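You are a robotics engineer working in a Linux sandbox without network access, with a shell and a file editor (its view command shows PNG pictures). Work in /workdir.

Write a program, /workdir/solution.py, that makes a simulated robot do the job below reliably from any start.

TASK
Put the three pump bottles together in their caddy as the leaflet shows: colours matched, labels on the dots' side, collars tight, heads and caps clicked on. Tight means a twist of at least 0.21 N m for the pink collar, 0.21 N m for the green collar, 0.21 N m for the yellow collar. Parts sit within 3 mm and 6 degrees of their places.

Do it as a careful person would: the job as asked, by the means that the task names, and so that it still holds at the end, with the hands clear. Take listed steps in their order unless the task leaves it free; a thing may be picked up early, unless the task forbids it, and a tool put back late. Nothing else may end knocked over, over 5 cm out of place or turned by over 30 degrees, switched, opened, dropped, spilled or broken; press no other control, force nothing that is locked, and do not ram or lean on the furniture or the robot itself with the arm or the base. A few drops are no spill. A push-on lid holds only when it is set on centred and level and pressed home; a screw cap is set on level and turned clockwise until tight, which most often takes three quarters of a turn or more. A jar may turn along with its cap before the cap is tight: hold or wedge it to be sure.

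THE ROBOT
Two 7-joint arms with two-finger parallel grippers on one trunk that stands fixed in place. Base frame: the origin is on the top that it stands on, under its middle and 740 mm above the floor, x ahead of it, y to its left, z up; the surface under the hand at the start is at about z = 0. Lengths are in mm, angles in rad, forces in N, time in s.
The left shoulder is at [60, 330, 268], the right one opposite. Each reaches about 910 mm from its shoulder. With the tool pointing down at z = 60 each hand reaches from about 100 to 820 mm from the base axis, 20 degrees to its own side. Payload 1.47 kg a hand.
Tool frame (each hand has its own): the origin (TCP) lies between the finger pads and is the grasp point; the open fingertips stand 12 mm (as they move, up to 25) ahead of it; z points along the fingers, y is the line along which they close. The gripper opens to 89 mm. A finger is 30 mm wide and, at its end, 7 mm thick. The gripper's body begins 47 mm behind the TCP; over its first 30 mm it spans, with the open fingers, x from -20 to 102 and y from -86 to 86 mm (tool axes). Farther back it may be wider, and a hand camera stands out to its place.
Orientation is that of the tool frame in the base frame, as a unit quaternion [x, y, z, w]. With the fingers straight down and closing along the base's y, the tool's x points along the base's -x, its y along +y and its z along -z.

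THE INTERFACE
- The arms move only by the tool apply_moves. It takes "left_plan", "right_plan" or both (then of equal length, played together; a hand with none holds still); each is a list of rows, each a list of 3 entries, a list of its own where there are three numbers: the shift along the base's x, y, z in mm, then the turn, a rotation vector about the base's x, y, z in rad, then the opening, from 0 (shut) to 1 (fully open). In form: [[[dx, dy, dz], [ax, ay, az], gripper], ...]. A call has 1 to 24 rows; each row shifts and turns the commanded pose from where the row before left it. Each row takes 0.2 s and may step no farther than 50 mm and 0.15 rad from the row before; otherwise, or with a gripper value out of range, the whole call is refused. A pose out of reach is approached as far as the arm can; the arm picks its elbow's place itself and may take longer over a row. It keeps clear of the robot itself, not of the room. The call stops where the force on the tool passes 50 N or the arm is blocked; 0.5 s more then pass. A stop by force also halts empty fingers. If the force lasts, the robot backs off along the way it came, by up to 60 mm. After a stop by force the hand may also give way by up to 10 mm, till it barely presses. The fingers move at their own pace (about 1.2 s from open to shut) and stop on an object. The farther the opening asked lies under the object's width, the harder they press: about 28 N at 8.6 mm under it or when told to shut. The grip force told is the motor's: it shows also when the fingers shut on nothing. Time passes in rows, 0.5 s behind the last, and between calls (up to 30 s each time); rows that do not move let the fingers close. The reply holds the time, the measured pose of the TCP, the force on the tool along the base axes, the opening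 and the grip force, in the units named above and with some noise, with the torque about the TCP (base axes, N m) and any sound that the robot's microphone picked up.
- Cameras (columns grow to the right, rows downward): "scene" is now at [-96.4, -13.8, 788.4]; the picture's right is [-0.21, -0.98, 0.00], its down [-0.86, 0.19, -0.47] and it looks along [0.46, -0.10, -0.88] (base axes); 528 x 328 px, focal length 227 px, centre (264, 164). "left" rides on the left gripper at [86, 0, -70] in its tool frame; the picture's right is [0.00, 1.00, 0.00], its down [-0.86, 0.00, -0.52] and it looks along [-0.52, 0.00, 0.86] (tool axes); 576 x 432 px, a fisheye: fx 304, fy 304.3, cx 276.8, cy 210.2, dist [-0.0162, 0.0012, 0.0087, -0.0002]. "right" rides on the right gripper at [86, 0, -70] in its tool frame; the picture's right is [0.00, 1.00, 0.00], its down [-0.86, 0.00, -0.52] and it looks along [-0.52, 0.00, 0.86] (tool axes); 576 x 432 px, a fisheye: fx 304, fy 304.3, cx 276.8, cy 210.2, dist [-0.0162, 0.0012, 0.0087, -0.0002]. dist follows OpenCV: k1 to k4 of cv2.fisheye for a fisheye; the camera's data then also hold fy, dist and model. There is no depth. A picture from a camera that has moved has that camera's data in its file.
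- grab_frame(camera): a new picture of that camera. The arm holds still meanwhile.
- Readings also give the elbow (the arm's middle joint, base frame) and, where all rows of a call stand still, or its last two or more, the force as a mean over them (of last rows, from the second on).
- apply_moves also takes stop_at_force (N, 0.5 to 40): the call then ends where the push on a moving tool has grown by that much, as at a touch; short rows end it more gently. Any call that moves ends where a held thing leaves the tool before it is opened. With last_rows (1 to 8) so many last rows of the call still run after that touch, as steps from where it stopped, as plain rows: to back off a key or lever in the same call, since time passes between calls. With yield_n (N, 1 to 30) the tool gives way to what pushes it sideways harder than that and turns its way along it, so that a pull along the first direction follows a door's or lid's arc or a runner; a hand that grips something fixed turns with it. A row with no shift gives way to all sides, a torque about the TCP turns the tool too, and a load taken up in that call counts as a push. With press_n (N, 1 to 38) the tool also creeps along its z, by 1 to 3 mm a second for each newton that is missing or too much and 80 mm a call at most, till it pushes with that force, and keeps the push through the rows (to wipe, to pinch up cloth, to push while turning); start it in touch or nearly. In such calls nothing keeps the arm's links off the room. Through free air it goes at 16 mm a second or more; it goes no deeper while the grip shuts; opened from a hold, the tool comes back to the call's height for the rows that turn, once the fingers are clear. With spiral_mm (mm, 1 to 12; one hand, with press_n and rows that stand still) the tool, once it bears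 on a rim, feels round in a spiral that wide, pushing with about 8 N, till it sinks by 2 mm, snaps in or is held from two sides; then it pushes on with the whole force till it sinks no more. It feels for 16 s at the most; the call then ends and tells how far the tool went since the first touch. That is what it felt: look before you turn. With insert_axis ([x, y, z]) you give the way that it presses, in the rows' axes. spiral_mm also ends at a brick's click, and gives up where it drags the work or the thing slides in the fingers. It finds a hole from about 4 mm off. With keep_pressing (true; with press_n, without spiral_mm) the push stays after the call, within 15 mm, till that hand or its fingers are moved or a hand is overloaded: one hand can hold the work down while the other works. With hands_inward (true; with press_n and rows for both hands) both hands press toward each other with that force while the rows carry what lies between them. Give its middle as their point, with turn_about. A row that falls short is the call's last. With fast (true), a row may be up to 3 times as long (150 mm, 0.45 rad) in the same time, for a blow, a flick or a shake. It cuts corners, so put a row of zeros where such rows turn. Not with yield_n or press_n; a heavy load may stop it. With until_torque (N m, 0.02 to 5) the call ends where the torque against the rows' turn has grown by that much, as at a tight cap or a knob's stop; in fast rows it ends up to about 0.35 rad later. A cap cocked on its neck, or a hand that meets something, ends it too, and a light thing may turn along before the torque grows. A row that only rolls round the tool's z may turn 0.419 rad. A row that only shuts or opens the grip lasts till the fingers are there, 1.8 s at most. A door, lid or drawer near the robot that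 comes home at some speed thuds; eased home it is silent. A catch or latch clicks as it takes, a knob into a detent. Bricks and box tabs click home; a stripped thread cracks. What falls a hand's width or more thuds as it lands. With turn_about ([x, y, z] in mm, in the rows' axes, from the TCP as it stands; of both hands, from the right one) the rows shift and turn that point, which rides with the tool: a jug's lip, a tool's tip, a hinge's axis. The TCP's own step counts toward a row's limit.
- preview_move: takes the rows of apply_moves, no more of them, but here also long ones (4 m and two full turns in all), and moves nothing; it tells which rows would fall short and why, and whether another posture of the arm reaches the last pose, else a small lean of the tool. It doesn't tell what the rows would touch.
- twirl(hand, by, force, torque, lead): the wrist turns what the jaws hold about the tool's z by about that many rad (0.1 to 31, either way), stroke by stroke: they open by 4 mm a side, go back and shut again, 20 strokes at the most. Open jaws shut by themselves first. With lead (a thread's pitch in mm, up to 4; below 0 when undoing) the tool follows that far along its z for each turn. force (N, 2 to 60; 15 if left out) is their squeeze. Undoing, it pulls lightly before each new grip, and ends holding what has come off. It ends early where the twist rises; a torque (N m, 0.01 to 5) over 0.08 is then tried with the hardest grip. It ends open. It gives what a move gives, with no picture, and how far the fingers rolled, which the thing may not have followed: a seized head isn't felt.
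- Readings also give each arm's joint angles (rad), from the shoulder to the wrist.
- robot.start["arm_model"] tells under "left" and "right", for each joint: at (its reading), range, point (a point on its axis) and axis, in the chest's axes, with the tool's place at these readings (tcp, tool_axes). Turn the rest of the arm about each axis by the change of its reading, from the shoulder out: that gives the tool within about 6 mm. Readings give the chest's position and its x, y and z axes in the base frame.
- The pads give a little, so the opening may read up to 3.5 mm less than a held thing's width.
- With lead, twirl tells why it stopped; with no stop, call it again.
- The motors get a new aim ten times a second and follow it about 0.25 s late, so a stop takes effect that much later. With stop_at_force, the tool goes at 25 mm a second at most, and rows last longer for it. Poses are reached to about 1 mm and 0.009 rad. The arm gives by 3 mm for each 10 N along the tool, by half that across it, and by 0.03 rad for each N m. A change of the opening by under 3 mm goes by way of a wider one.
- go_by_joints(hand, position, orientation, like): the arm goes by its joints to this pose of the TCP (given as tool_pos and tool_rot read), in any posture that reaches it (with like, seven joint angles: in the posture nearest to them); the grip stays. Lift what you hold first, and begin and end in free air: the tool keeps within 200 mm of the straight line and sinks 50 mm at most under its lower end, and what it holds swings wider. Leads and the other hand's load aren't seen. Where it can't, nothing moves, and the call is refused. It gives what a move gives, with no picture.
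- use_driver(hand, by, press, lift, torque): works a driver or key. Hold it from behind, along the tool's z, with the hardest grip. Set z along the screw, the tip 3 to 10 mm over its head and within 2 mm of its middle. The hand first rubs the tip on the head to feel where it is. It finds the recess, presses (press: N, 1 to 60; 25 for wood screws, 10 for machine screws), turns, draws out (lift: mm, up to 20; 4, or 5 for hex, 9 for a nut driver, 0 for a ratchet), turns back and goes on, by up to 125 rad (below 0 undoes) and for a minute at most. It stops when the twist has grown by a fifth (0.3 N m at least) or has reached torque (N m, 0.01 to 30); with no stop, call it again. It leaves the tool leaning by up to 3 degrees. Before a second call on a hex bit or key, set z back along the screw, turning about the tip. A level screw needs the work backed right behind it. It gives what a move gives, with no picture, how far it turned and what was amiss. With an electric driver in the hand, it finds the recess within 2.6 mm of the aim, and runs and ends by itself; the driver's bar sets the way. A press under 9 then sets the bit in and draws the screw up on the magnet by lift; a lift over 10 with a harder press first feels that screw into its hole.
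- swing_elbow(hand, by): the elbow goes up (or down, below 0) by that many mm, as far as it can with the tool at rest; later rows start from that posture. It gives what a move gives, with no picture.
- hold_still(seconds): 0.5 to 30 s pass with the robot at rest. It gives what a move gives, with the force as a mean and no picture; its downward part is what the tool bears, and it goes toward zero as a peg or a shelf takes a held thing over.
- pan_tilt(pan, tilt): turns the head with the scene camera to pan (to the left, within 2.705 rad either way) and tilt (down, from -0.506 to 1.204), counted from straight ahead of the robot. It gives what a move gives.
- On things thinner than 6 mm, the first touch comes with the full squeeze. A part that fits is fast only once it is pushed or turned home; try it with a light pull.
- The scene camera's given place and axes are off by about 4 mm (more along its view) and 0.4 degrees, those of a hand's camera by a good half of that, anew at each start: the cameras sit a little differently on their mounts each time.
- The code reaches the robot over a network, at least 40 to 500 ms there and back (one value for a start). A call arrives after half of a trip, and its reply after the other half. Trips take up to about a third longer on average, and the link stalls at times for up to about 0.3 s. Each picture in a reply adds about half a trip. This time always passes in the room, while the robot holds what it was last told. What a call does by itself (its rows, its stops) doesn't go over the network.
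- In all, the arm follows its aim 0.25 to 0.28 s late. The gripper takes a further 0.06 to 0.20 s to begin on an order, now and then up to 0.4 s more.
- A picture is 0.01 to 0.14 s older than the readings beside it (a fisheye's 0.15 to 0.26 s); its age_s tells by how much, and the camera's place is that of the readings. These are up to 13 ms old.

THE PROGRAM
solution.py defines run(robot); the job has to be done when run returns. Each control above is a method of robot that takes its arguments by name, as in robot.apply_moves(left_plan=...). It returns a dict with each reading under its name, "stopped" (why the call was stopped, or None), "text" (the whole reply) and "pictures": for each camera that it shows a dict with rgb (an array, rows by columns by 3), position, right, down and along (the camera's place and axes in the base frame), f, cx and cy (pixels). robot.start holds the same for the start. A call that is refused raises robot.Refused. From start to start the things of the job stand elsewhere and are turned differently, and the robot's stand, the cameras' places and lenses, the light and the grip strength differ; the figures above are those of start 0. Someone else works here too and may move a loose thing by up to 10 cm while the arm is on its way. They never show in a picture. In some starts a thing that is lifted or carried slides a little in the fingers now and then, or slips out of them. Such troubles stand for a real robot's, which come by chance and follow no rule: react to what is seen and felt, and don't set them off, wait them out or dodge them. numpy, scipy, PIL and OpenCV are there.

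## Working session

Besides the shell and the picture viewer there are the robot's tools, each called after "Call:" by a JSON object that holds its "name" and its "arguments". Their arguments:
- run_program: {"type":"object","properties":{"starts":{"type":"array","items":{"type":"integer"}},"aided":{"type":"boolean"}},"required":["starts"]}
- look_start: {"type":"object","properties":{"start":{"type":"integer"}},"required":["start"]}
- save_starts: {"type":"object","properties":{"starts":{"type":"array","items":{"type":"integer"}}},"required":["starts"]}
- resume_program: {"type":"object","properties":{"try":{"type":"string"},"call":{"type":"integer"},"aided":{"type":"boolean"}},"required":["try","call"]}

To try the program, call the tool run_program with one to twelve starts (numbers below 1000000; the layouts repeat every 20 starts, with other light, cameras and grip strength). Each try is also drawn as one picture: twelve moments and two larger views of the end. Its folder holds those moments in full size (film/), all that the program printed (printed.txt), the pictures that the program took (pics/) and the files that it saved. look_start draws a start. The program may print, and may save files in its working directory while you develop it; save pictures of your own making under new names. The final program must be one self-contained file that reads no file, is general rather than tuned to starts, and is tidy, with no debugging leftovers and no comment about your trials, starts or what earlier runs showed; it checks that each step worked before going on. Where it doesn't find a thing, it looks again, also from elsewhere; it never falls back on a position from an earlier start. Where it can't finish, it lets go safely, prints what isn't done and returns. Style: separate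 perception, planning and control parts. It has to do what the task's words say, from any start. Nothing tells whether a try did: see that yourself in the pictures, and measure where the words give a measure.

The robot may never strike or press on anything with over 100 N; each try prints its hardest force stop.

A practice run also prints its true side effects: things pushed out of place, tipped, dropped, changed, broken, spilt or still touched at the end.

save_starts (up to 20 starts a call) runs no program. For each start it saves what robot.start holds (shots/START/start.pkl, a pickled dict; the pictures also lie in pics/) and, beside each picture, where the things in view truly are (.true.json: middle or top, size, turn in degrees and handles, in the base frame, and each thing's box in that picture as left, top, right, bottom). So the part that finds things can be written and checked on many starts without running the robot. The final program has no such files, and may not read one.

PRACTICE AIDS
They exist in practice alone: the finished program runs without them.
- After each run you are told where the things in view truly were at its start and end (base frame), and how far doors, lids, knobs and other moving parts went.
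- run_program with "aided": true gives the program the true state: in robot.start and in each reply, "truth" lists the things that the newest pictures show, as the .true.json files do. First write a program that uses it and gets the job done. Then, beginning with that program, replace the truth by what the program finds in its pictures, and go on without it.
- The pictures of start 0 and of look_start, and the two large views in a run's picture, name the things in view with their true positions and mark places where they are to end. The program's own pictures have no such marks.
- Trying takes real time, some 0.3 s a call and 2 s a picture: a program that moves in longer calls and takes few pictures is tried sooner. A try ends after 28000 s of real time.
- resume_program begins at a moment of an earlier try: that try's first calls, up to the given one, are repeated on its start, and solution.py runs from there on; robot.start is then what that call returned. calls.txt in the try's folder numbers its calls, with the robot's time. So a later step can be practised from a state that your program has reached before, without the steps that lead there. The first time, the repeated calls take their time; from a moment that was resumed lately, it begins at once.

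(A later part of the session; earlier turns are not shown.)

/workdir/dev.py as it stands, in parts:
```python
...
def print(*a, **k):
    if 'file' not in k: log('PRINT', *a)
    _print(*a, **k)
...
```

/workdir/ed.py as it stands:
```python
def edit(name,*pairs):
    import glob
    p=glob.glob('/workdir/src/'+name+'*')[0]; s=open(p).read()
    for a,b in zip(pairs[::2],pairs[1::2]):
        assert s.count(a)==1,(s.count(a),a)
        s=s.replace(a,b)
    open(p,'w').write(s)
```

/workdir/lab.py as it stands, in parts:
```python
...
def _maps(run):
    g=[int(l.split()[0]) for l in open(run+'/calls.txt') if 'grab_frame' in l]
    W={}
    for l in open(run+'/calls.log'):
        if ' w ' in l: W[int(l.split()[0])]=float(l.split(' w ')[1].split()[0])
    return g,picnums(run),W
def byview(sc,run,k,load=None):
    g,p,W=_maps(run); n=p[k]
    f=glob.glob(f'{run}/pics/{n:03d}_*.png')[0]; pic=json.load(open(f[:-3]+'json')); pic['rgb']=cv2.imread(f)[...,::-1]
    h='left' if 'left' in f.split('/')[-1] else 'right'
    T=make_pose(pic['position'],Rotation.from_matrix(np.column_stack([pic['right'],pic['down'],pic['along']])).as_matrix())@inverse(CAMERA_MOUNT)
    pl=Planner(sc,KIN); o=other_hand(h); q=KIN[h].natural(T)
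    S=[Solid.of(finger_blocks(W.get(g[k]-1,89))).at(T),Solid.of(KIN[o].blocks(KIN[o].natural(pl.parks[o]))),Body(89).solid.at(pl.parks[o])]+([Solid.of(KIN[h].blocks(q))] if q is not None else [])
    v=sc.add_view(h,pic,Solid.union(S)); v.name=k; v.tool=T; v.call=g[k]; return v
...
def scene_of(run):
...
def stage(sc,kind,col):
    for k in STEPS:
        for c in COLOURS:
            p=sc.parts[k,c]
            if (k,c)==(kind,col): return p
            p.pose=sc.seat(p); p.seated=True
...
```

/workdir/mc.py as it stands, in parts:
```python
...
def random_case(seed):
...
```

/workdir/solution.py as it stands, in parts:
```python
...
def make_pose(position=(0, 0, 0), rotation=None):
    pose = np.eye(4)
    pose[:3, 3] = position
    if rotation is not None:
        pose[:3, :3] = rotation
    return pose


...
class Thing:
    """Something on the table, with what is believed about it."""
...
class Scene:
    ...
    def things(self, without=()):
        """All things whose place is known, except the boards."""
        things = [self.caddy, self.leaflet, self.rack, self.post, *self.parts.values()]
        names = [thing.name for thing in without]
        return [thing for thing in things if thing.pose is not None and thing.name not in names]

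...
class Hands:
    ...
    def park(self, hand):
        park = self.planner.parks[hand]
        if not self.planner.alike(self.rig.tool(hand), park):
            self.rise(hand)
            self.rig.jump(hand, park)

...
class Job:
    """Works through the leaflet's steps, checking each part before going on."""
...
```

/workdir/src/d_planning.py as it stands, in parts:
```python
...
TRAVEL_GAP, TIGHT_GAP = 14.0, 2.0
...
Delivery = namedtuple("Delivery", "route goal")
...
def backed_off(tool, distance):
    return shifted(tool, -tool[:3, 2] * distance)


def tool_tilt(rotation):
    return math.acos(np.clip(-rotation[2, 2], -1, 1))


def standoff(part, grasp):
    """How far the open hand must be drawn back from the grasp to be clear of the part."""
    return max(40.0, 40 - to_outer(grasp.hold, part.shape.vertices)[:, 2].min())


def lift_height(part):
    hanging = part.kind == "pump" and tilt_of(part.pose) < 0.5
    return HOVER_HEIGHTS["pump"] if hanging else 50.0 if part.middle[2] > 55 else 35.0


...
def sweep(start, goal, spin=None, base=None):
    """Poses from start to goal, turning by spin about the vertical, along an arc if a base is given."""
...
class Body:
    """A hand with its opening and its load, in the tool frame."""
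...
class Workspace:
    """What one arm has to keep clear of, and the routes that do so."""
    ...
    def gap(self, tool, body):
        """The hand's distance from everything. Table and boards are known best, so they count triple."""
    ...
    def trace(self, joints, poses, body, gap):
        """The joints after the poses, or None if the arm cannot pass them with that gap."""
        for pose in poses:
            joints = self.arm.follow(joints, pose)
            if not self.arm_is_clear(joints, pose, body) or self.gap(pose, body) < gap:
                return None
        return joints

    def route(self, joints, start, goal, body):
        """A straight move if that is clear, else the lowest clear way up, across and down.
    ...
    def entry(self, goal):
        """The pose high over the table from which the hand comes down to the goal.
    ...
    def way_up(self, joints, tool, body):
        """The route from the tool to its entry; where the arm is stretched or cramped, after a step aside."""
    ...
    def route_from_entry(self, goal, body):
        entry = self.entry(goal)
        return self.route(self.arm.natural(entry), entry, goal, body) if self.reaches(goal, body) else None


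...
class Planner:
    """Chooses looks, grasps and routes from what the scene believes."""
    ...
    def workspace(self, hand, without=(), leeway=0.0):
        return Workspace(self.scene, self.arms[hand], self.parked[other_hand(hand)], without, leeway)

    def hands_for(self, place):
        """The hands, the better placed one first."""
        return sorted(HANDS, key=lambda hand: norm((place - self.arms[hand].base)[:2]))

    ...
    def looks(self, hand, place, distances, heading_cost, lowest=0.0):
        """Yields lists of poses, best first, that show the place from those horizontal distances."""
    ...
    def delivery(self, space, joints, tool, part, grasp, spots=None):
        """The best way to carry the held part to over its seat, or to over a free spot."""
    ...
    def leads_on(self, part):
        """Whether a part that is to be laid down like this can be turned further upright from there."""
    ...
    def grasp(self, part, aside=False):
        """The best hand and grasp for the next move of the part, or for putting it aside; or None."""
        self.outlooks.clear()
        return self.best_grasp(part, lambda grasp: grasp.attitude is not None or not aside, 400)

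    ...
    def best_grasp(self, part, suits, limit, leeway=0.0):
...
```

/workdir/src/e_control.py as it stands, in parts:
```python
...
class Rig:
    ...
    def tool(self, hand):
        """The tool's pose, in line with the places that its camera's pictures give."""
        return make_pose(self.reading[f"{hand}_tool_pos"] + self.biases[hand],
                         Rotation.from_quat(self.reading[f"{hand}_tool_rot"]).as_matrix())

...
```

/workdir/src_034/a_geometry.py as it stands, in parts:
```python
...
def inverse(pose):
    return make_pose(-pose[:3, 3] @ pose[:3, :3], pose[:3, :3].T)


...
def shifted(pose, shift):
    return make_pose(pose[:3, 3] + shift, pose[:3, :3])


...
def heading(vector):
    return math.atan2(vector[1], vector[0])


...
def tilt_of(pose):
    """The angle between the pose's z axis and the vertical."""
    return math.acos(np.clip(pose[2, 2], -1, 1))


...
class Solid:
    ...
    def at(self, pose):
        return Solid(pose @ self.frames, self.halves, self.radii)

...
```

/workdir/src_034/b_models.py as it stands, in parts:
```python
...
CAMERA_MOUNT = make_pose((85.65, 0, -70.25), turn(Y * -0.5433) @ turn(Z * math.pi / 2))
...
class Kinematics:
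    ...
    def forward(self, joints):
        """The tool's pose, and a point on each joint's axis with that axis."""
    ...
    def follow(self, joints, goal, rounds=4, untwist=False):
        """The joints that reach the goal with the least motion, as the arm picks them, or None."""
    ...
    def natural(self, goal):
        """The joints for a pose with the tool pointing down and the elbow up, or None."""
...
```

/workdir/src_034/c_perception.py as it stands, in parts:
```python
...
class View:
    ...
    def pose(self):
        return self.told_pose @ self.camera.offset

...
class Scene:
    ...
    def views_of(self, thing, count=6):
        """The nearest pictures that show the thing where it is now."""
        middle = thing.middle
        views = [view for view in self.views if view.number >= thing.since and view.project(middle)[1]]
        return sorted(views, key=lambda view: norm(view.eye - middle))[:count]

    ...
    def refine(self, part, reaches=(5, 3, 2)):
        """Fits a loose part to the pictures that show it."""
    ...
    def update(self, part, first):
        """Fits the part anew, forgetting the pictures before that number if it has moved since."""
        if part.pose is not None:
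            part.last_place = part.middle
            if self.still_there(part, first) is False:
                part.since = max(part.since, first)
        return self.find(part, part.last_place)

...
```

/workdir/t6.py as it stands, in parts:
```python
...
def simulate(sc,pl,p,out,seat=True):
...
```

```bash
cd /workdir; python3 - <<'EOF'
from ed import edit
edit('d_', "gap = min(self.gap(tool, body) - 1, TRAVEL_GAP)\n        for length, rise, veer in itertools.product((20, 45, 80), (25, 0, 55)", "gap = min(self.gap(tool, body) - 1, 8)\n        for length, rise, veer in itertools.product((15, 30, 60), (25, 0, 55)")
EOF
python3 z3.py | sed -n 3,7p | cut -c1-220; cat t6.py
```

```text
0 [353.1 187.5 104.7] [ 0.66  1.38  0.61  0.44  0.13  1.96 -2.14] gap 13.704872235002377 False ([array([338., 185., 117.]), array([323., 183., 130.]), array([323., 183., 130.]), array([323., 183., 161.]), array([323., 18
-8 [346.75 187.51  99.84] [ 0.61  1.28  0.59  0.65  0.16  1.85 -2.16] gap 13.69719887884707 False ([array([332., 185., 125.]), array([332., 185., 125.]), array([332., 185., 158.]), array([332., 185., 192.]), array([332.,
-16 [340.4  187.53  94.97] [ 0.59  1.25  0.58  0.74  0.18  1.8  -2.17] gap 13.686148591230669 False ([array([326., 185., 120.]), array([326., 185., 120.]), array([326., 185., 155.]), array([326., 185., 190.]), array([326
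-24 [334.04 187.54  90.11] [ 0.58  1.22  0.59  0.81  0.17  1.76 -2.18] gap 14.43718152475251 False ([array([319., 185., 115.]), array([319., 185., 115.]), array([319., 185., 145.]), array([319., 185., 175.]), array([319.
-30 [329.28 187.55  86.46] [ 0.56  1.21  0.61  0.86  0.16  1.73 -2.18] gap 15.73197294016683 True ([array([329., 188., 121.]), array([329., 188., 156.]), array([329., 188., 190.]), array([329., 188., 225.]), array([329.,
# planner test on all 20 layouts, from truth of the saved starts plus surveyed scenes
from top import *
def simulate(sc,pl,p,out,seat=True):
    for step in range(5):
        t=time.time(); L=next((l for h in pl.hands_for(p.middle) for l in pl.looks(h,p.middle,(105,25),lambda a:0)),None); t1=time.time(); r=pl.grasp(p); dt=time.time()-t1
        if r is None: out.append(f'{p.name}: NONE {dt:.0f}s at {p.middle.round()} tilt {np.degrees(tilt_of(p.pose)):.0f}'); return False
        h,g=r; tool=p.pose@inverse(g.hold); sp=pl.workspace(h,[p]); gap=sp.gap(tool,Body(g.opening))
        if L is None or g.attitude is not None or gap<5 or dt>3 or tool_tilt(tool)>.05 or t1-t>2: out.append(f'{p.name} {h[0]} r{norm((p.middle-KIN[h].base)[:2]):.0f} tilt{np.degrees(tool_tilt(tool)):.0f}>{"seat" if g.attitude is None else round(np.degrees(tool_tilt(g.attitude)))} gap{gap:.1f} op{g.opening:.0f} {dt:.1f}s look {L and int(L[0][2,3])} {t1-t:.1f}s')
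        if g.attitude is None: return True
        q=sp.route_from_entry(backed_off(tool,standoff(p,g)),Body(g.opening)).joints; lifted=shifted(tool,Z*lift_height(p)); q=sp.trace(q,sweep(backed_off(tool,standoff(p,g)),tool)+sweep(tool,lifted),Body(g.opening),1)
        p.pose=pl.delivery(sp,q,lifted,p,g).goal
        if 1.7<tilt_of(p.pose)<2.3:
            u=p.pose[:3,2]; T=turned(p.pose,np.cross(Z,unit(u*[1,1,0]))*(math.pi/2-tilt_of(p.pose)),p.middle); p.pose=T
        if stance(p.pose)==1:
            z=to_outer(p.pose,p.shape.blocks[0].corners if p.kind=='head' else p.shape.vertices)[:,2].min(); p.pose=shifted(p.pose,Z*((8 if min(b.solid.distance(p.middle[None]*[1,1,0]+Z*4)[0] for b in sc.boards)<0 else 0)-z))
        if tilt_of(p.pose)<.7: p.pose=make_pose([*p.middle[:2],0 if p.cloud[:,2].min()<4 else 8],turn(Z*heading(p.pose[:3,0])))
    return False
def clean(sc):
    for p in sc.parts.values():
        if p.pose is not None and .001<tilt_of(p.pose)<.3: m=p.middle; p.pose=make_pose([m[0],m[1],min((0,8,116),key=lambda z:abs(z-p.pose[2,3]))],turn(Z*heading(p.pose[:3,0])))
    return sc
if __name__=='__main__':
  for s in map(int,sys.argv[1:]):
    sc=clean(load(s)); pl=Planner(sc,KIN); out=[]; t0=time.time()
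    for k in STEPS:
        for c in COLOURS:
            p=sc.parts[k,c]
            if p.pose is not None: simulate(sc,pl,p,out)
            p.pose=sc.seat(p); p.seated=True
    print(s,f'{time.time()-t0:.0f}s',*out,sep='\n    ',flush=True)
```

```bash
cd /workdir; cat > z4.py <<'EOF'
from mc import *
import collections
C=collections.Counter(); rng=np.random.default_rng(1)
def test(tag,seed,sc,pl,h,q,T,body):
    sp=pl.workspace(h)
    for k in range(3):
        T2=shifted(T,rng.normal(0,3,3)*[1,1,.3]); j=sp.arm.follow(q,T2,12)
        if j is None: continue
        a=sp.route(j,T2,sp.entry(T2),body) is not None; t=time.time(); b=a or sp.way_up(j,T2,body) is not None
        C[tag,a,b]+=1
        if not a: print(seed,tag,h,'way_up',b,T2[:3,3].round(),'tilt %.0f'%np.degrees(tool_tilt(T2)),j,'gap %.1f'%sp.gap(T2,body),'entrygap %.1f'%sp.gap(sp.entry(T2),body),'%.1fs'%(time.time()-t),flush=True)
t0=time.time()
for seed in range(int(sys.argv[1]),100000):
    if time.time()-t0>270: break
    s,sc,pl,p,mode,gap=random_case(seed)
    h=pl.hands_for(p.middle)[0]; L=next(iter(pl.looks(h,p.middle,(105,25),lambda a:0)),None)
    if L:
        sp=pl.workspace(h); b=Body(89); q=sp.trace(sp.route_from_entry(L[0],b).joints,sweep(L[0],L[-1]),b,1); test('look',seed,sc,pl,h,q,L[-1],b)
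    r=pl.best_grasp(p,lambda g:True,25)
    if r is None: continue
    h,g=r; tool=p.pose@inverse(g.hold); sp=pl.workspace(h,[p]); hover=backed_off(tool,standoff(p,g)); b=Body(g.opening)
    q=sp.route_from_entry(hover,b).joints; test('hover',seed,sc,pl,h,q,hover,b)
    lifted=shifted(tool,Z*lift_height(p)); q=sp.trace(q,sweep(hover,tool)+sweep(tool,lifted),b,1); d=pl.delivery(sp,q,lifted,p,g)
    end=d.goal@inverse(g.hold); back=backed_off(end,standoff(p,g)); q=sp.trace(d.route.joints,sweep(d.route.poses[-1],end)+sweep(end,back),Body(g.width+10),1)
    if q is None: continue
    p.pose=d.goal; test('drop',seed,sc,pl,h,q,back,Body(max(g.width+10,g.opening)))
print(seed,sorted(C.items()))
EOF
(python3 z4.py 0 > /tmp/z4a.txt 2>&1 &) ; python3 z4.py 5000 > /tmp/z4b.txt 2>&1; sleep 15; cat /tmp/z4a.txt /tmp/z4b.txt | cut -c1-260
```

```text
13 drop right way_up False [306. 169.  73.] tilt 60 [ 0.18  0.56  0.91  2.33 -2.85  0.64  2.51] gap 22.4 entrygap 25.0 3.0s
13 drop right way_up False [312. 172.  71.] tilt 60 [ 0.18  0.58  0.89  2.31 -2.86  0.64  2.5 ] gap 18.9 entrygap 25.0 3.1s
13 drop right way_up False [311. 164.  73.] tilt 60 [ 0.16  0.55  0.91  2.33 -2.87  0.64  2.52] gap 25.0 entrygap 25.0 2.9s
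18 drop right way_up True [360.  45. 134.] tilt 90 [ 1.    1.32  0.65  0.91 -1.36  2.58  2.58] gap 25.0 entrygap 25.0 0.2s
18 drop right way_up True [358.  44. 132.] tilt 90 [ 1.    1.32  0.66  0.91 -1.35  2.58  2.59] gap 25.0 entrygap 25.0 0.1s
40 [(('drop', False, False), 3), (('drop', False, True), 2), (('drop', True, True), 97), (('hover', True, True), 102), (('look', True, True), 120)]
5009 look left way_up True [353. 289. 149.] tilt 0 [ 0.17 -0.51 -0.03  2.75 -0.02  0.9  -2.99] gap 25.0 entrygap 25.0 1.0s
5009 look left way_up True [354. 285. 150.] tilt 0 [ 0.18 -0.5  -0.03  2.75 -0.02  0.9  -2.98] gap 25.0 entrygap 25.0 1.1s
5009 look left way_up True [359. 283. 150.] tilt 0 [ 0.18 -0.48 -0.02  2.73 -0.01  0.89 -2.97] gap 25.0 entrygap 25.0 1.0s
5017 drop right way_up True [183. 138. 127.] tilt 38 [1.12 0.71 0.19 1.35 0.03 1.73 0.25] gap 16.9 entrygap 25.0 0.0s
5017 drop right way_up True [184. 135. 126.] tilt 38 [1.11 0.7  0.19 1.37 0.03 1.72 0.25] gap 19.6 entrygap 25.0 0.0s
5017 drop right way_up True [180. 133. 127.] tilt 38 [1.11 0.69 0.19 1.39 0.03 1.71 0.25] gap 17.5 entrygap 25.0 0.0s
5022 drop right way_up True [ 161. -137.   51.] tilt 54 [ 1.   -0.24 -0.76  3.06  1.05  0.89 -2.76] gap 25.0 entrygap 25.0 0.3s
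5022 drop right way_up True [ 168. -131.   51.] tilt 54 [ 1.03 -0.2  -0.75  3.03  1.09  0.9  -2.78] gap 25.0 entrygap 25.0 0.3s
5022 drop right way_up True [ 170. -134.   51.] tilt 54 [ 1.02 -0.2  -0.76  3.03  1.07  0.91 -2.78] gap 25.0 entrygap 25.0 0.3s
5027 hover right way_up True [ 312. -172.   46.] tilt 62 [ 1.02  0.31 -1.1   2.83  1.54  1.37 -2.97] gap 17.0 entrygap 25.0 2.6s
5027 hover right way_up True [ 310. -174.   44.] tilt 62 [ 1.01  0.32 -1.09  2.83  1.54  1.38 -2.98] gap 17.1 entrygap 25.0 2.0s
5027 hover right way_up True [ 308. -173.   47.] tilt 62 [ 1.03  0.29 -1.11  2.84  1.53  1.36 -2.97] gap 17.0 entrygap 25.0 2.7s
5045 look left way_up True [526. 422. 151.] tilt 0 [-0.19  0.11 -0.    2.14  0.    0.89 -2.94] gap 25.0 entrygap 25.0 0.2s
5045 look left way_up True [523. 423. 151.] tilt 0 [-0.19  0.1  -0.01  2.15  0.    0.89 -2.95] gap 25.0 entrygap 25.0 0.2s
5045 look left way_up True [526. 422. 149.] tilt 0 [-0.19  0.11 -0.    2.15  0.    0.88 -2.94] gap 25.0 entrygap 25.0 0.2s
5060 hover right way_up True [ 219. -154.   76.] tilt 35 [-0.62 -1.53  1.51  2.45  0.92  1.79  2.35] gap 9.7 entrygap 25.0 0.0s
5062 look left way_up True [478. 247. 149.] tilt 0 [ 0.21 -0.04 -0.01  2.33 -0.    0.85 -2.95] gap 25.0 entrygap 25.0 0.2s
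5068 [(('drop', False, True), 6), (('drop', True, True), 180), (('hover', False, True), 4), (('hover', True, True), 182), (('look', False, True), 7), (('look', True, True), 194)]
```

```bash
cd /workdir; cat > z5.py <<'EOF'
from mc import *
s,sc,pl,p,mode,gap=random_case(13)
q=np.array([0.18,0.56,0.91,2.33,-2.85,0.64,2.51]); sp=pl.workspace('right'); A=sp.arm; T=A.forward(q)[0]; print(A.limits.T, p.name)
back=backed_off(T,30); up=shifted(back,Z*(230-back[2,3])); e=sp.entry(T); j=q
for P in sweep(T,back)+sweep(back,up)+sweep(up,e):
    j=A.follow(j,P,12); print(P[:3,3].round(),round(np.degrees(tool_tilt(P))),j)
    if j is None: break
print(A.natural(e))
EOF
python3 z5.py
```

```text
[[-3.05 -2.02 -3.05 -0.05 -3.05 -1.66 -3.05]
 [ 3.05  2.06  3.05  3.26  3.05  3.11  3.05]] yellow cap
[287. 147.  86.] 60 [ 0.1   0.44  0.99  2.42 -2.85  0.62  2.58]
[287. 147. 122.] 60 [ 0.03  0.31  1.07  2.41 -2.82  0.5   2.64]
[287. 147. 158.] 60 [-0.06  0.16  1.17  2.38 -2.82  0.37  2.74]
[287. 147. 194.] 60 [-0.15 -0.02  1.27  2.33 -2.95  0.22  3.01]
[287. 147. 230.] 60 [-0.07 -0.17  1.22  2.28 -3.22  0.11  3.41]
[283. 139. 244.] 52 [ 0.06 -0.11  1.12  2.16 -3.33 -0.13  3.49]
[278. 130. 259.] 45 [ 0.22 -0.03  0.98  2.03 -3.37 -0.36  3.47]
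[273. 122. 273.] 37 [ 0.26  0.06  0.98  1.89 -3.4  -0.59  3.48]
[268. 113. 288.] 30 [ 0.31  0.17  0.99  1.74 -3.47 -0.81  3.51]
[264. 105. 302.] 22 [ 0.39  0.28  0.98  1.59 -3.53 -1.03  3.53]
[259.  96. 316.] 15 [ 0.48  0.4   0.97  1.42 -3.57 -1.25  3.55]
[254.  88. 331.] 7 [ 0.58  0.51  0.95  1.24 -3.6  -1.46  3.55]
[249.  79. 345.] 0 [ 0.69  0.62  0.93  1.04 -3.63 -1.68  3.55]
[ 1.14 -0.09 -0.    1.81 -0.    1.42  0.08]
```

```bash
cd /workdir; python3 - <<'EOF'
from ed import edit
edit('d_', '''            rest = sweep(over, end) + sweep(end, backed_off(end, standoff(part, grasp)))
            route = space.route(joints, tool, over, carrying)
            if route and space.trace(route.joints, rest, open_hand, 1) is not None and self.leads_on(part.at(goal)):
                return Delivery(route, goal)
''', '''            clear = backed_off(end, standoff(part, grasp))
            route = space.route(joints, tool, over, carrying)
            last = route and space.trace(route.joints, sweep(over, end) + sweep(end, clear), open_hand, 1)
            if last is not None and space.way_up(last, clear, open_hand) and self.leads_on(part.at(goal)):
                return Delivery(route, goal)
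''')
EOF
awk 'length>120' src/*.py; cat > z6.py <<'EOF'
from mc import *
import collections
C=collections.Counter(); w=Workspace.way_up
def wu(s,*a):
    r=w(s,*a); C[r is not None]+=1; return r
Workspace.way_up=wu
t0=time.time()
for seed in [13]*(sys.argv[1]=='0')+list(range(int(sys.argv[1]),100000)):
    if time.time()-t0>400: break
    s,sc,pl,p,mode,gap=random_case(seed); out=[]; t=time.time(); n=C[False]
    if pl.best_grasp(p,lambda g:True,15) is None and C[False]==n: continue
    ok=simulate(sc,pl,p,out)
    if C[False]>n: print(seed,ok,'rejections',C[False]-n,'%.0fs'%(time.time()-t),out,flush=True)
print(seed,C)
EOF
(python3 z6.py 0 > /tmp/z4a.txt 2>&1 &) ; python3 z6.py 5000 > /tmp/z4b.txt 2>&1; sleep 25; cat /tmp/z4a.txt /tmp/z4b.txt | cut -c1-360
```

```text
13 True rejections 3 36s ['yellow cap r r233 tilt30>60 gap12.6 op53 13.8s look 150 0.0s', 'yellow cap l r294 tilt38>52 gap15.0 op53 0.3s look 150 0.0s']
13 True rejections 3 33s ['yellow cap r r233 tilt30>60 gap12.6 op53 13.5s look 150 0.0s', 'yellow cap l r294 tilt38>52 gap15.0 op53 0.3s look 150 0.0s']
31 Counter({True: 138, False: 6})
5063 Counter({True: 215})
```

```bash
cd /workdir; cat > z7.py <<'EOF'
from lab import *
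sc=scene_of('runs/036_start261'); p=stage(sc,'cap','yellow'); p.pose=make_pose([274,191,8])
st=dict(things={t.name:(t.pose.round(3).tolist(),t.seated) for t in sc.things()},boards=[b.pose.round(3).tolist() for b in sc.boards],table=sc.table.tolist())
src=''.join(open('/workdir/src/'+f).read() for f in sorted(os.listdir('/workdir/src')) if f[0] in 'abcdef' and f.endswith('.py'))
open('solution.py','w').write(src+f'''
STATE={st!r}
def run(robot):
    job=Job(robot); sc=job.scene; sc.table=np.array(STATE['table'])
    sc.boards=[Thing('board','wood',np.array(b)) for b in STATE['boards']]
    for t in [sc.caddy,sc.rack,sc.leaflet,*sc.parts.values()]:
        t.pose=np.array(STATE['things'][t.name][0]); t.seated=STATE['things'][t.name][1]
    try: job.hands.park('right')
    except Setback as e: print('SETBACK',e)
    print(job.rig.reading['text'])
''')
EOF
python3 z7.py; python3 -m py_compile solution.py; grep -n "arm_model" runs/037_start261/state.pkl | head -1
```

```text
grep: runs/037_start261/state.pkl: binary file matches
```

Call:
{"name": "resume_program", "arguments": {"try": "036_start261", "call": 904, "aided": true}}

```text
start 261: the program ran to its end; ended at 1721 s after 3 calls; force stops 0; side effects: none; picture: runs/038_start261/film.png
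truly, at the start (base frame, mm): bottle caddy middle [395.0, 0.0, 20.0], turned -90.0 degrees; pink bottle middle [410.0, 166.0, 61.0], turned 162.0 degrees; pink pump middle [463.0, -360.0, 83.0], turned -90.0 degrees; green bottle middle [583.0, 348.0, 53.0], turned 5.0 degrees; green pump middle [463.0, -220.0, 83.0], turned -90.0 degrees; yellow bottle middle [262.0, 448.0, 53.0], turned -180.0 degrees; yellow pump middle [463.0, -290.0, 83.0], turned -90.0 degrees; pink collar middle [252.0, 16.0, 9.0], turned -23.0 degrees; pink pump head middle [338.0, -331.0, 16.0], turned -174.0 degrees; pink travel cap middle [253.0, -53.0, 32.0], turned 155.0 degrees; green collar middle [180.0, -366.0, 9.0], turned 179.0 degrees; green pump head middle [464.0, -13.0, 8.0], turned -58.0 degrees; green travel cap middle [122.0, 122.0, 32.0], turned 36.0 degrees; yellow collar middle [260.0, -296.0, 17.0], turned -101.0 degrees; yellow pump head middle [367.0, -287.0, 16.0], turned -118.0 degrees; yellow travel cap middle [194.0, 317.0, 19.0], turned 88.0 degrees
truly, at the end (base frame, mm): bottle caddy middle [395.0, 0.0, 20.0], turned -90.0 degrees; pink bottle middle [395.0, 75.0, 63.0], turned -90.0 degrees; green bottle middle [395.0, 0.0, 63.0], turned -90.0 degrees; yellow bottle middle [395.0, -74.0, 63.0], turned -89.0 degrees; pink travel cap middle [395.0, 75.0, 126.0], turned 150.0 degrees; green travel cap middle [395.0, 0.0, 126.0], turned 62.0 degrees; yellow collar middle [395.0, -74.0, 112.0], turned -114.0 degrees; yellow travel cap middle [274.0, 191.0, 40.0], turned 116.0 degrees; pump board middle [375.0, -290.0, 58.0], turned -90.0 degrees
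time_s: 1721.2
left_tool_pos: [300.0, 560.5, 344.9]
left_tool_rot: [0.931, -0.364, 0.001, -0.002]
left_wrist_force: [0.1, -0.2, -0.3]
left_moment: [0.0, -0.01, -0.03]
left_grip_width: 88.6
left_finger_force: 0.1
left_joint angles: [-0.677, -0.496, -0.066, 2.171, -0.031, 1.463, -1.477]
left_elbow: [-17.0, 271.2, 554.3]
right_tool_pos: [300.9, -561.1, 345.0]
right_tool_rot: [0.932, 0.362, 0.0, -0.002]
right_wrist_force: [-0.5, -0.3, -0.7]
right_moment: [-0.02, -0.02, 0.0]
right_grip_width: 88.5
right_finger_force: 0.1
right_joint angles: [-0.775, -0.485, 0.005, 2.162, 0.005, 1.466, -1.51]
right_elbow: [-4.2, -267.2, 552.7]
chest position: [0.2, -0.0, 267.9]
chest axes: [[1.0, 0.0, 0.0], [0.0, 1.0, 0.0], [0.0, 0.0, 1.0]]
head pan, tilt: [0.141, 1.038]
```

```bash
cd /workdir; cp final_034.py solution.py; python3 z2.py 036_start255 "[385,-187,16]" 560 300 22; cp v/z2.png v/z2a.png; python3 z2.py 036_start252 "[255,-211,16]" 560 300 22; cp v/z2.png v/z2b.png; grep -B4 "lies otherwise" runs/03[34]_*/log.txt | cut -c1-200
```

```text
23
25
runs/034_start230/log.txt-1478s #745 fit_hold v144 d[-0.7  0.  -1.5] [0.  0.4 0. ] err[-0.2  0.5  1.7] tilt 26-4 
runs/034_start230/log.txt-1478s #745   holdq head 0.69
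runs/034_start230/log.txt-1504s #761 update yellow head q0.63 lead1.43 since145 err[-2.1  2.7 -2.3] tilt 0+19 yaw-0 
runs/034_start230/log.txt-1504s #761 grasp yellow head left tilt4>15 open37 
runs/034_start230/log.txt:1512s #765 SETBACK it lies otherwise than it seemed
runs/034_start230/log.txt:1512s #765 PRINT Setback with the yellow head: it lies otherwise than it seemed.
--
runs/034_start250/log.txt-518s #326 fit_hold v73 d[-0.2  0.2  0.6] [ 0.4 -0.1  0. ] err[-0.6 -0.7  0.6] tilt 0+0 yaw-1 
runs/034_start250/log.txt-518s #326   holdq bottle 0.71
runs/034_start250/log.txt-545s #342 update yellow bottle q0.81 lead0.77 since74 err[-0.9 -0.3  0.2] tilt 0+0 yaw-0 
runs/034_start250/log.txt-545s #342 grasp yellow bottle right tilt15>seat open60 
runs/034_start250/log.txt:562s #350 SETBACK it lies otherwise than it seemed
runs/034_start250/log.txt:562s #350 PRINT Setback with the yellow bottle: it lies otherwise than it seemed.
```

View /workdir/v/z2a.png

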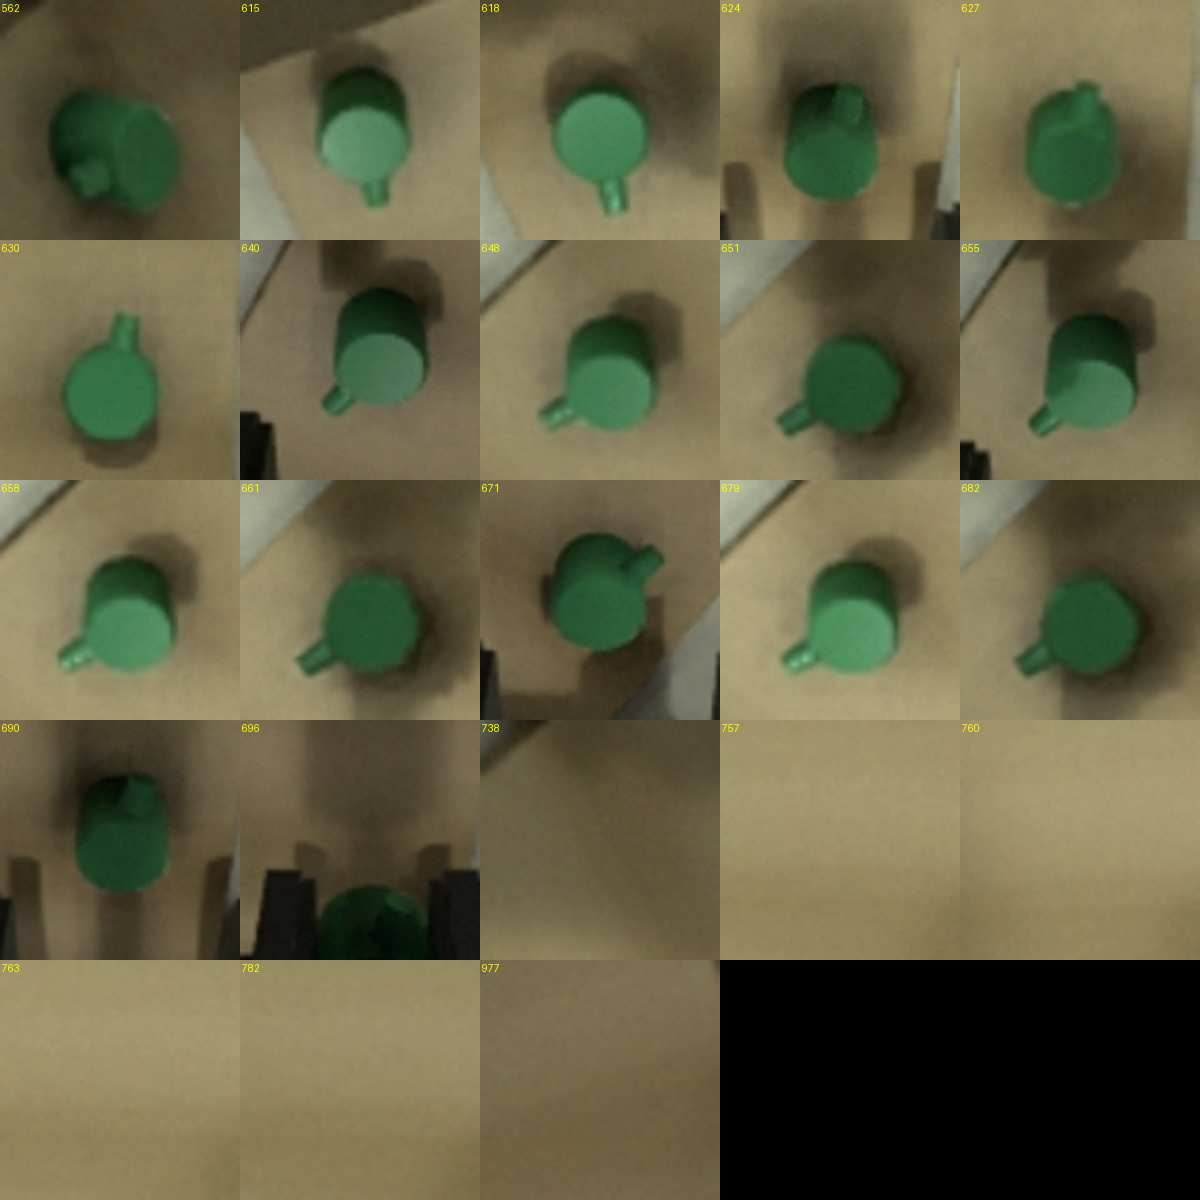

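```bash
cd /workdir; touch runs/036_start255/calls.log runs/036_start252/calls.log; cat > z8.py <<'EOF'
from lab import *
run='runs/036_start255'
sc=scene_of(run); p=stage(sc,'head','green'); g,P,W=_maps(run)
def show(tag,f): print(tag,'merit %.2f q %.2f lead %.2f'%f[:3],p.middle,'tilt %.0f yaw %.0f'%(np.degrees(tilt_of(p.pose)),np.degrees(heading(p.pose[:3,0]))),[P[v.name] for v in sc.views_of(p)])
print(p.middle)
for k in range(P.index(615)-30,P.index(615)): byview(sc,run,k)
for look,hover in (((615,618),624),((627,630),640),((648,651),655),((658,661),671),((679,682),690)):
    first=sc.view_count
    for n in look: byview(sc,run,P.index(n))
    show('update',sc.update(p,first))
    W[g[P.index(hover)]-1]=37; byview(sc,run,P.index(hover)); show('  hover',sc.refine(p))
pickle.dump(sc,open('/tmp/z8.pkl','wb'))
EOF
python3 z8.py; sed -n 48,75p src/b_models.py; sed -n 22,47p src/b_models.py
```

```text
def make_shapes():
    label = lattice([-10, 0, 10], [-23], [44, 56, 68]).reshape(-1, 3)
    nozzle = np.array([[0, -y, 11.5] for y in (11.5, 12.5, 13.5)])
    pockets = [square(23.75, (CADDY_HEIGHT, CADDY_HEIGHT), x=x) for x in POCKETS.values()]
    dots = [rod((x, -39, 20), (x, -37, 20), 6.0) for x in POCKETS.values()]
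    return {
        "bottle": Shape([square(22.9, (0, 83), 5.0), disc(17.1, 83, 89), disc(11.05, 89, 106)],
                        spins=4, flips=True,
                        marks=[Mark(label, -Y, "tint", -4.0, 0.25), Mark(ring(7, 100, 8), None, "tint", 8.0, 0.25)]),
        "pump": Shape([disc(6.5, 2.6, 17), disc(10.6, 0, 2.6), disc(5.6, -27, 0),
                       disc(2.85, 17, 29, white=True), disc(2.0, -96, -27, white=True)], spacing=2.5),
        "collar": Shape([disc(15.55, 0, 18)], flips=True,
                        marks=[Mark(ring(9.8, 18), Z, "luma", 3.0, -0.2, ring(13.8, 18)),
                               Mark(ring(9.8, 0), -Z, "luma", -3.0, -0.2, ring(13.8, 0))]),
        "head": Shape([disc(8.5, 0, HEAD_HEIGHT), rod((0, -7, 11.5), (0, -14.3, 11.5), 2.4)], spins=24, flips=True,
                      marks=[Mark(nozzle, None, "tint", 4.0, 0.15),
                             Mark(ring(1.5, 15, 6), Z, "luma", 2.0, -0.25, ring(6.5, 15, 6)),
                             Mark(ring(1.5, 0, 6), -Z, "luma", -2.0, -0.25, ring(6.5, 0, 6))], spacing=2.5),
        "cap": Shape([disc(19.3, 0, 63), disc(20.0, 0, 8)], tint=0.2, flips=True,
                     marks=[Mark(ring(20, 4), ring(1, 0), "tint", 4.0, 0.0, ring(19.3, 16))]),
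        "caddy": Shape([box((-114, 114), (-38, 38), (0, CADDY_HEIGHT), 12.0)] + dots, spacing=4.0,
                       contours=[box((-114, 114), (-38, 38), (CADDY_HEIGHT, CADDY_HEIGHT), 12.0)] + pockets),
        "board": Shape([box((-120, 120), (-125, 125), (0, BOARD_HEIGHT), 10.0)], tint=0.17, spacing=5.0,
                       contours=[box((-120, 120), (-125, 125), (BOARD_HEIGHT, BOARD_HEIGHT), 10.0)]),
        "rack": Shape([box((-15, 15), (-102, 102), (108, RACK_HEIGHT))]
                      + [box((-17, 17), (side * 93, side * 103), (0, RACK_HEIGHT)) for side in (-1, 1)],

# A mark tells poses with like outlines apart. Its score is gain * (layer - reference - threshold),
# with the reference taken at a second set of points if there is one.
Mark = namedtuple("Mark", "points normals layer gain threshold reference", defaults=[None])


class Shape:
    """What a kind of thing looks like, in its own frame."""

    def __init__(self, blocks, contours=None, tint=0.5, marks=(), spins=1, flips=False, spacing=3.0):
        self.blocks = blocks
        self.solid = Solid.of(blocks)
        self.contours = contours or blocks
        self.contour_vertices = [block.vertices() for block in self.contours]
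        self.tint = tint
        self.marks = marks
        self.middle = blocks[0].frame[:3, 3]
        self.vertices = np.vstack([block.corners for block in blocks])
        self.size = norm(self.vertices - self.middle).max()
        self.cloud = np.vstack([block.surface(spacing) for block in blocks])
        turns = [np.eye(4)] + [turned(np.eye(4), X * math.pi, self.middle)] * flips
        self.lookalikes = [flip @ make_pose(rotation=turn(Z * spin)) for flip in turns for spin in circle(spins)]


def square(half, zs, radius=0.0, x=0.0):
    return box((x - half, x + half), (-half, half), zs, radius)Traceback (most recent call last):
  File "/workdir/z8.py", line 3, in <module>
    sc=scene_of(run); p=stage(sc,'head','green'); g,P,W=_maps(run)
                                                        ^^^^^
NameError: name '_maps' is not defined
```

```bash
cd /workdir; sed -i '1a from lab import _maps' z8.py; python3 z8.py
```

```text
[ 388.48 -188.69   15.34]
update merit 0.93 q 0.76 lead 1.37 [ 386.55 -188.25   15.43] tilt 0 yaw -101 [426, 618, 520, 512, 615, 527]
  hover merit 0.93 q 0.78 lead 1.28 [ 386.49 -188.23   15.38] tilt 0 yaw -102 [426, 624, 618, 520, 512, 615]
update merit 0.99 q 0.83 lead 1.33 [ 386.29 -188.14   15.5 ] tilt 0 yaw -101 [426, 624, 630, 618, 520, 512]
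  hover merit 0.99 q 0.82 lead 1.55 [ 386.3  -188.16   15.45] tilt 0 yaw -101 [426, 624, 640, 630, 618, 520]
update merit 0.99 q 0.81 lead 1.56 [ 386.32 -188.18   15.38] tilt 0 yaw -101 [426, 624, 640, 630, 618, 651]
  hover merit 0.95 q 0.78 lead 1.55 [ 386.41 -188.21   15.3 ] tilt 0 yaw -101 [426, 624, 640, 655, 630, 618]
update merit 1.00 q 0.83 lead 1.55 [ 386.4 -188.2   15.3] tilt 0 yaw -101 [426, 624, 640, 655, 630, 661]
  hover merit 1.01 q 0.84 lead 1.56 [ 386.37 -188.21   15.3 ] tilt 0 yaw -101 [426, 671, 624, 640, 655, 630]
update merit 1.00 q 0.83 lead 1.55 [ 386.43 -188.2    15.28] tilt 0 yaw -101 [426, 671, 624, 640, 655, 682]
  hover merit 1.02 q 0.85 lead 1.55 [ 386.39 -188.27   15.27] tilt 0 yaw -101 [426, 690, 671, 624, 640, 655]
```

```bash
cd /workdir; cat > z8.py <<'EOF'
from lab import *
from lab import _maps
run=sys.argv[1]; seq=eval(sys.argv[2])
sc=scene_of(run); p=stage(sc,'head','green'); g,P,W=_maps(run)
def show(tag,f): print(tag,'merit %.2f q %.2f lead %.2f'%f[:3],p.middle,'tilt %.0f yaw %.0f'%(np.degrees(tilt_of(p.pose)),np.degrees(heading(p.pose[:3,0]))),[P[v.name] for v in sc.views_of(p)])
print(p.middle,tilt_of(p.pose),[b.pose[:3,3] for b in sc.boards],sc.rack.pose[:3,3],[c.offset[:3,3] for c in sc.cameras.values()])
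for k in range(24,P.index(seq[0][0][0])): byview(sc,run,k)
pl=Planner(sc,KIN)
for look,hover in seq:
    first=sc.view_count
    for n in look: byview(sc,run,P.index(n))
    show('update',sc.update(p,first))
    h,gr=pl.grasp(p); T=p.pose@inverse(gr.hold); pl.failures.append((h,T)); cam=backed_off(T,standoff(p,gr))@CAMERA_MOUNT
    W[g[P.index(hover)]-1]=37; v=byview(sc,run,P.index(hover)); 
    print('   plan',h,gr.attitude is None,gr.opening,cam[:3,3],cam[:3,2],' real',v.told_pose[:3,3],v.told_pose[:3,2],'tcp',v.tool[:3,3],v.tool[:3,2])
    show('  hover',sc.refine(p))
EOF
python3 z8.py runs/036_start255 "(((615,618),624),((627,630),640),((648,651),655),((658,661),671),((679,682),690))"
```

```text
[ 388.48 -188.69   15.34] 0.0004109668708119142 [array([373.71, 288.7 ,   0.53]), array([ 374.72, -287.58,    0.06])] [ 463.76 -290.83    0.  ] [array([-1.23,  2.3 , -1.17]), array([ 0.52, -2.93, -2.2 ])]
update merit 0.98 q 0.81 lead 1.34 [ 386.54 -188.01   15.33] tilt 0 yaw -101 [405, 426, 420, 618, 413, 520]
   plan right True 30.877945489485764 [ 301.1  -193.81  146.84] [ 0.52  0.03 -0.86]  real [ 300.8 -192.9  145.4] [ 0.52  0.03 -0.85] tcp [ 386.75 -187.52   75.73] [ 0.01 -0.   -1.  ]
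  hover merit 0.77 q 0.65 lead 0.59 [ 386.46 -188.03   15.29] tilt 0 yaw -68 [405, 426, 420, 624, 618, 413]
update merit 0.78 q 0.65 lead 0.59 [ 386.37 -188.     15.34] tilt 0 yaw -74 [405, 426, 420, 624, 630, 618]
   plan left True 30.877945489485764 [ 459.92 -144.16  146.85] [-0.44 -0.26 -0.86]  real [ 460.8 -148.1  148.5] [-0.45 -0.25 -0.86] tcp [ 385.97 -189.45   78.06] [ 0.  0. -1.]
  hover merit 0.81 q 0.69 lead 0.59 [ 386.31 -188.06   15.4 ] tilt 0 yaw -75 [405, 426, 420, 624, 640, 630]
update merit 0.80 q 0.68 lead 0.59 [ 386.28 -188.07   15.41] tilt 0 yaw -72 [405, 426, 420, 624, 640, 630]
   plan right True 30.877945489485764 [ 457.96 -141.2   146.91] [-0.43 -0.28 -0.86]  real [ 457.7 -141.9  149.1] [-0.43 -0.29 -0.86] tcp [ 386.98 -189.8    78.56] [ 0.  0. -1.]
  hover merit 0.79 q 0.67 lead 0.00 [ 386.53 -188.1    15.27] tilt 0 yaw -71 [405, 426, 420, 624, 640, 655]
update merit 0.94 q 0.82 lead 0.01 [ 386.56 -188.1    15.26] tilt 0 yaw -101 [405, 426, 420, 624, 640, 655]
   plan left True 30.877945489485764 [ 301.06 -193.64  146.74] [ 0.52  0.03 -0.86]  real [ 313.9 -234.2  145.2] [ 0.43  0.28 -0.86] tcp [ 385.27 -187.4    74.58] [-0. -0. -1.]
  hover merit 1.01 q 0.84 lead 1.54 [ 386.44 -188.19   15.29] tilt 0 yaw -101 [426, 420, 671, 624, 640, 655]
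update merit 1.01 q 0.83 lead 1.54 [ 386.44 -188.19   15.29] tilt 0 yaw -101 [426, 420, 671, 624, 640, 655]
   plan right True 30.829141390263004 [ 302.37 -171.49  146.75] [ 0.51 -0.1  -0.86]  real [ 301.1 -193.8  144.9] [ 0.52  0.03 -0.86] tcp [ 386.69 -188.23   74.8 ] [ 0. -0. -1.]
  hover merit 1.02 q 0.85 lead 1.55 [ 386.39 -188.27   15.27] tilt 0 yaw -101 [426, 690, 671, 624, 640, 655]
```

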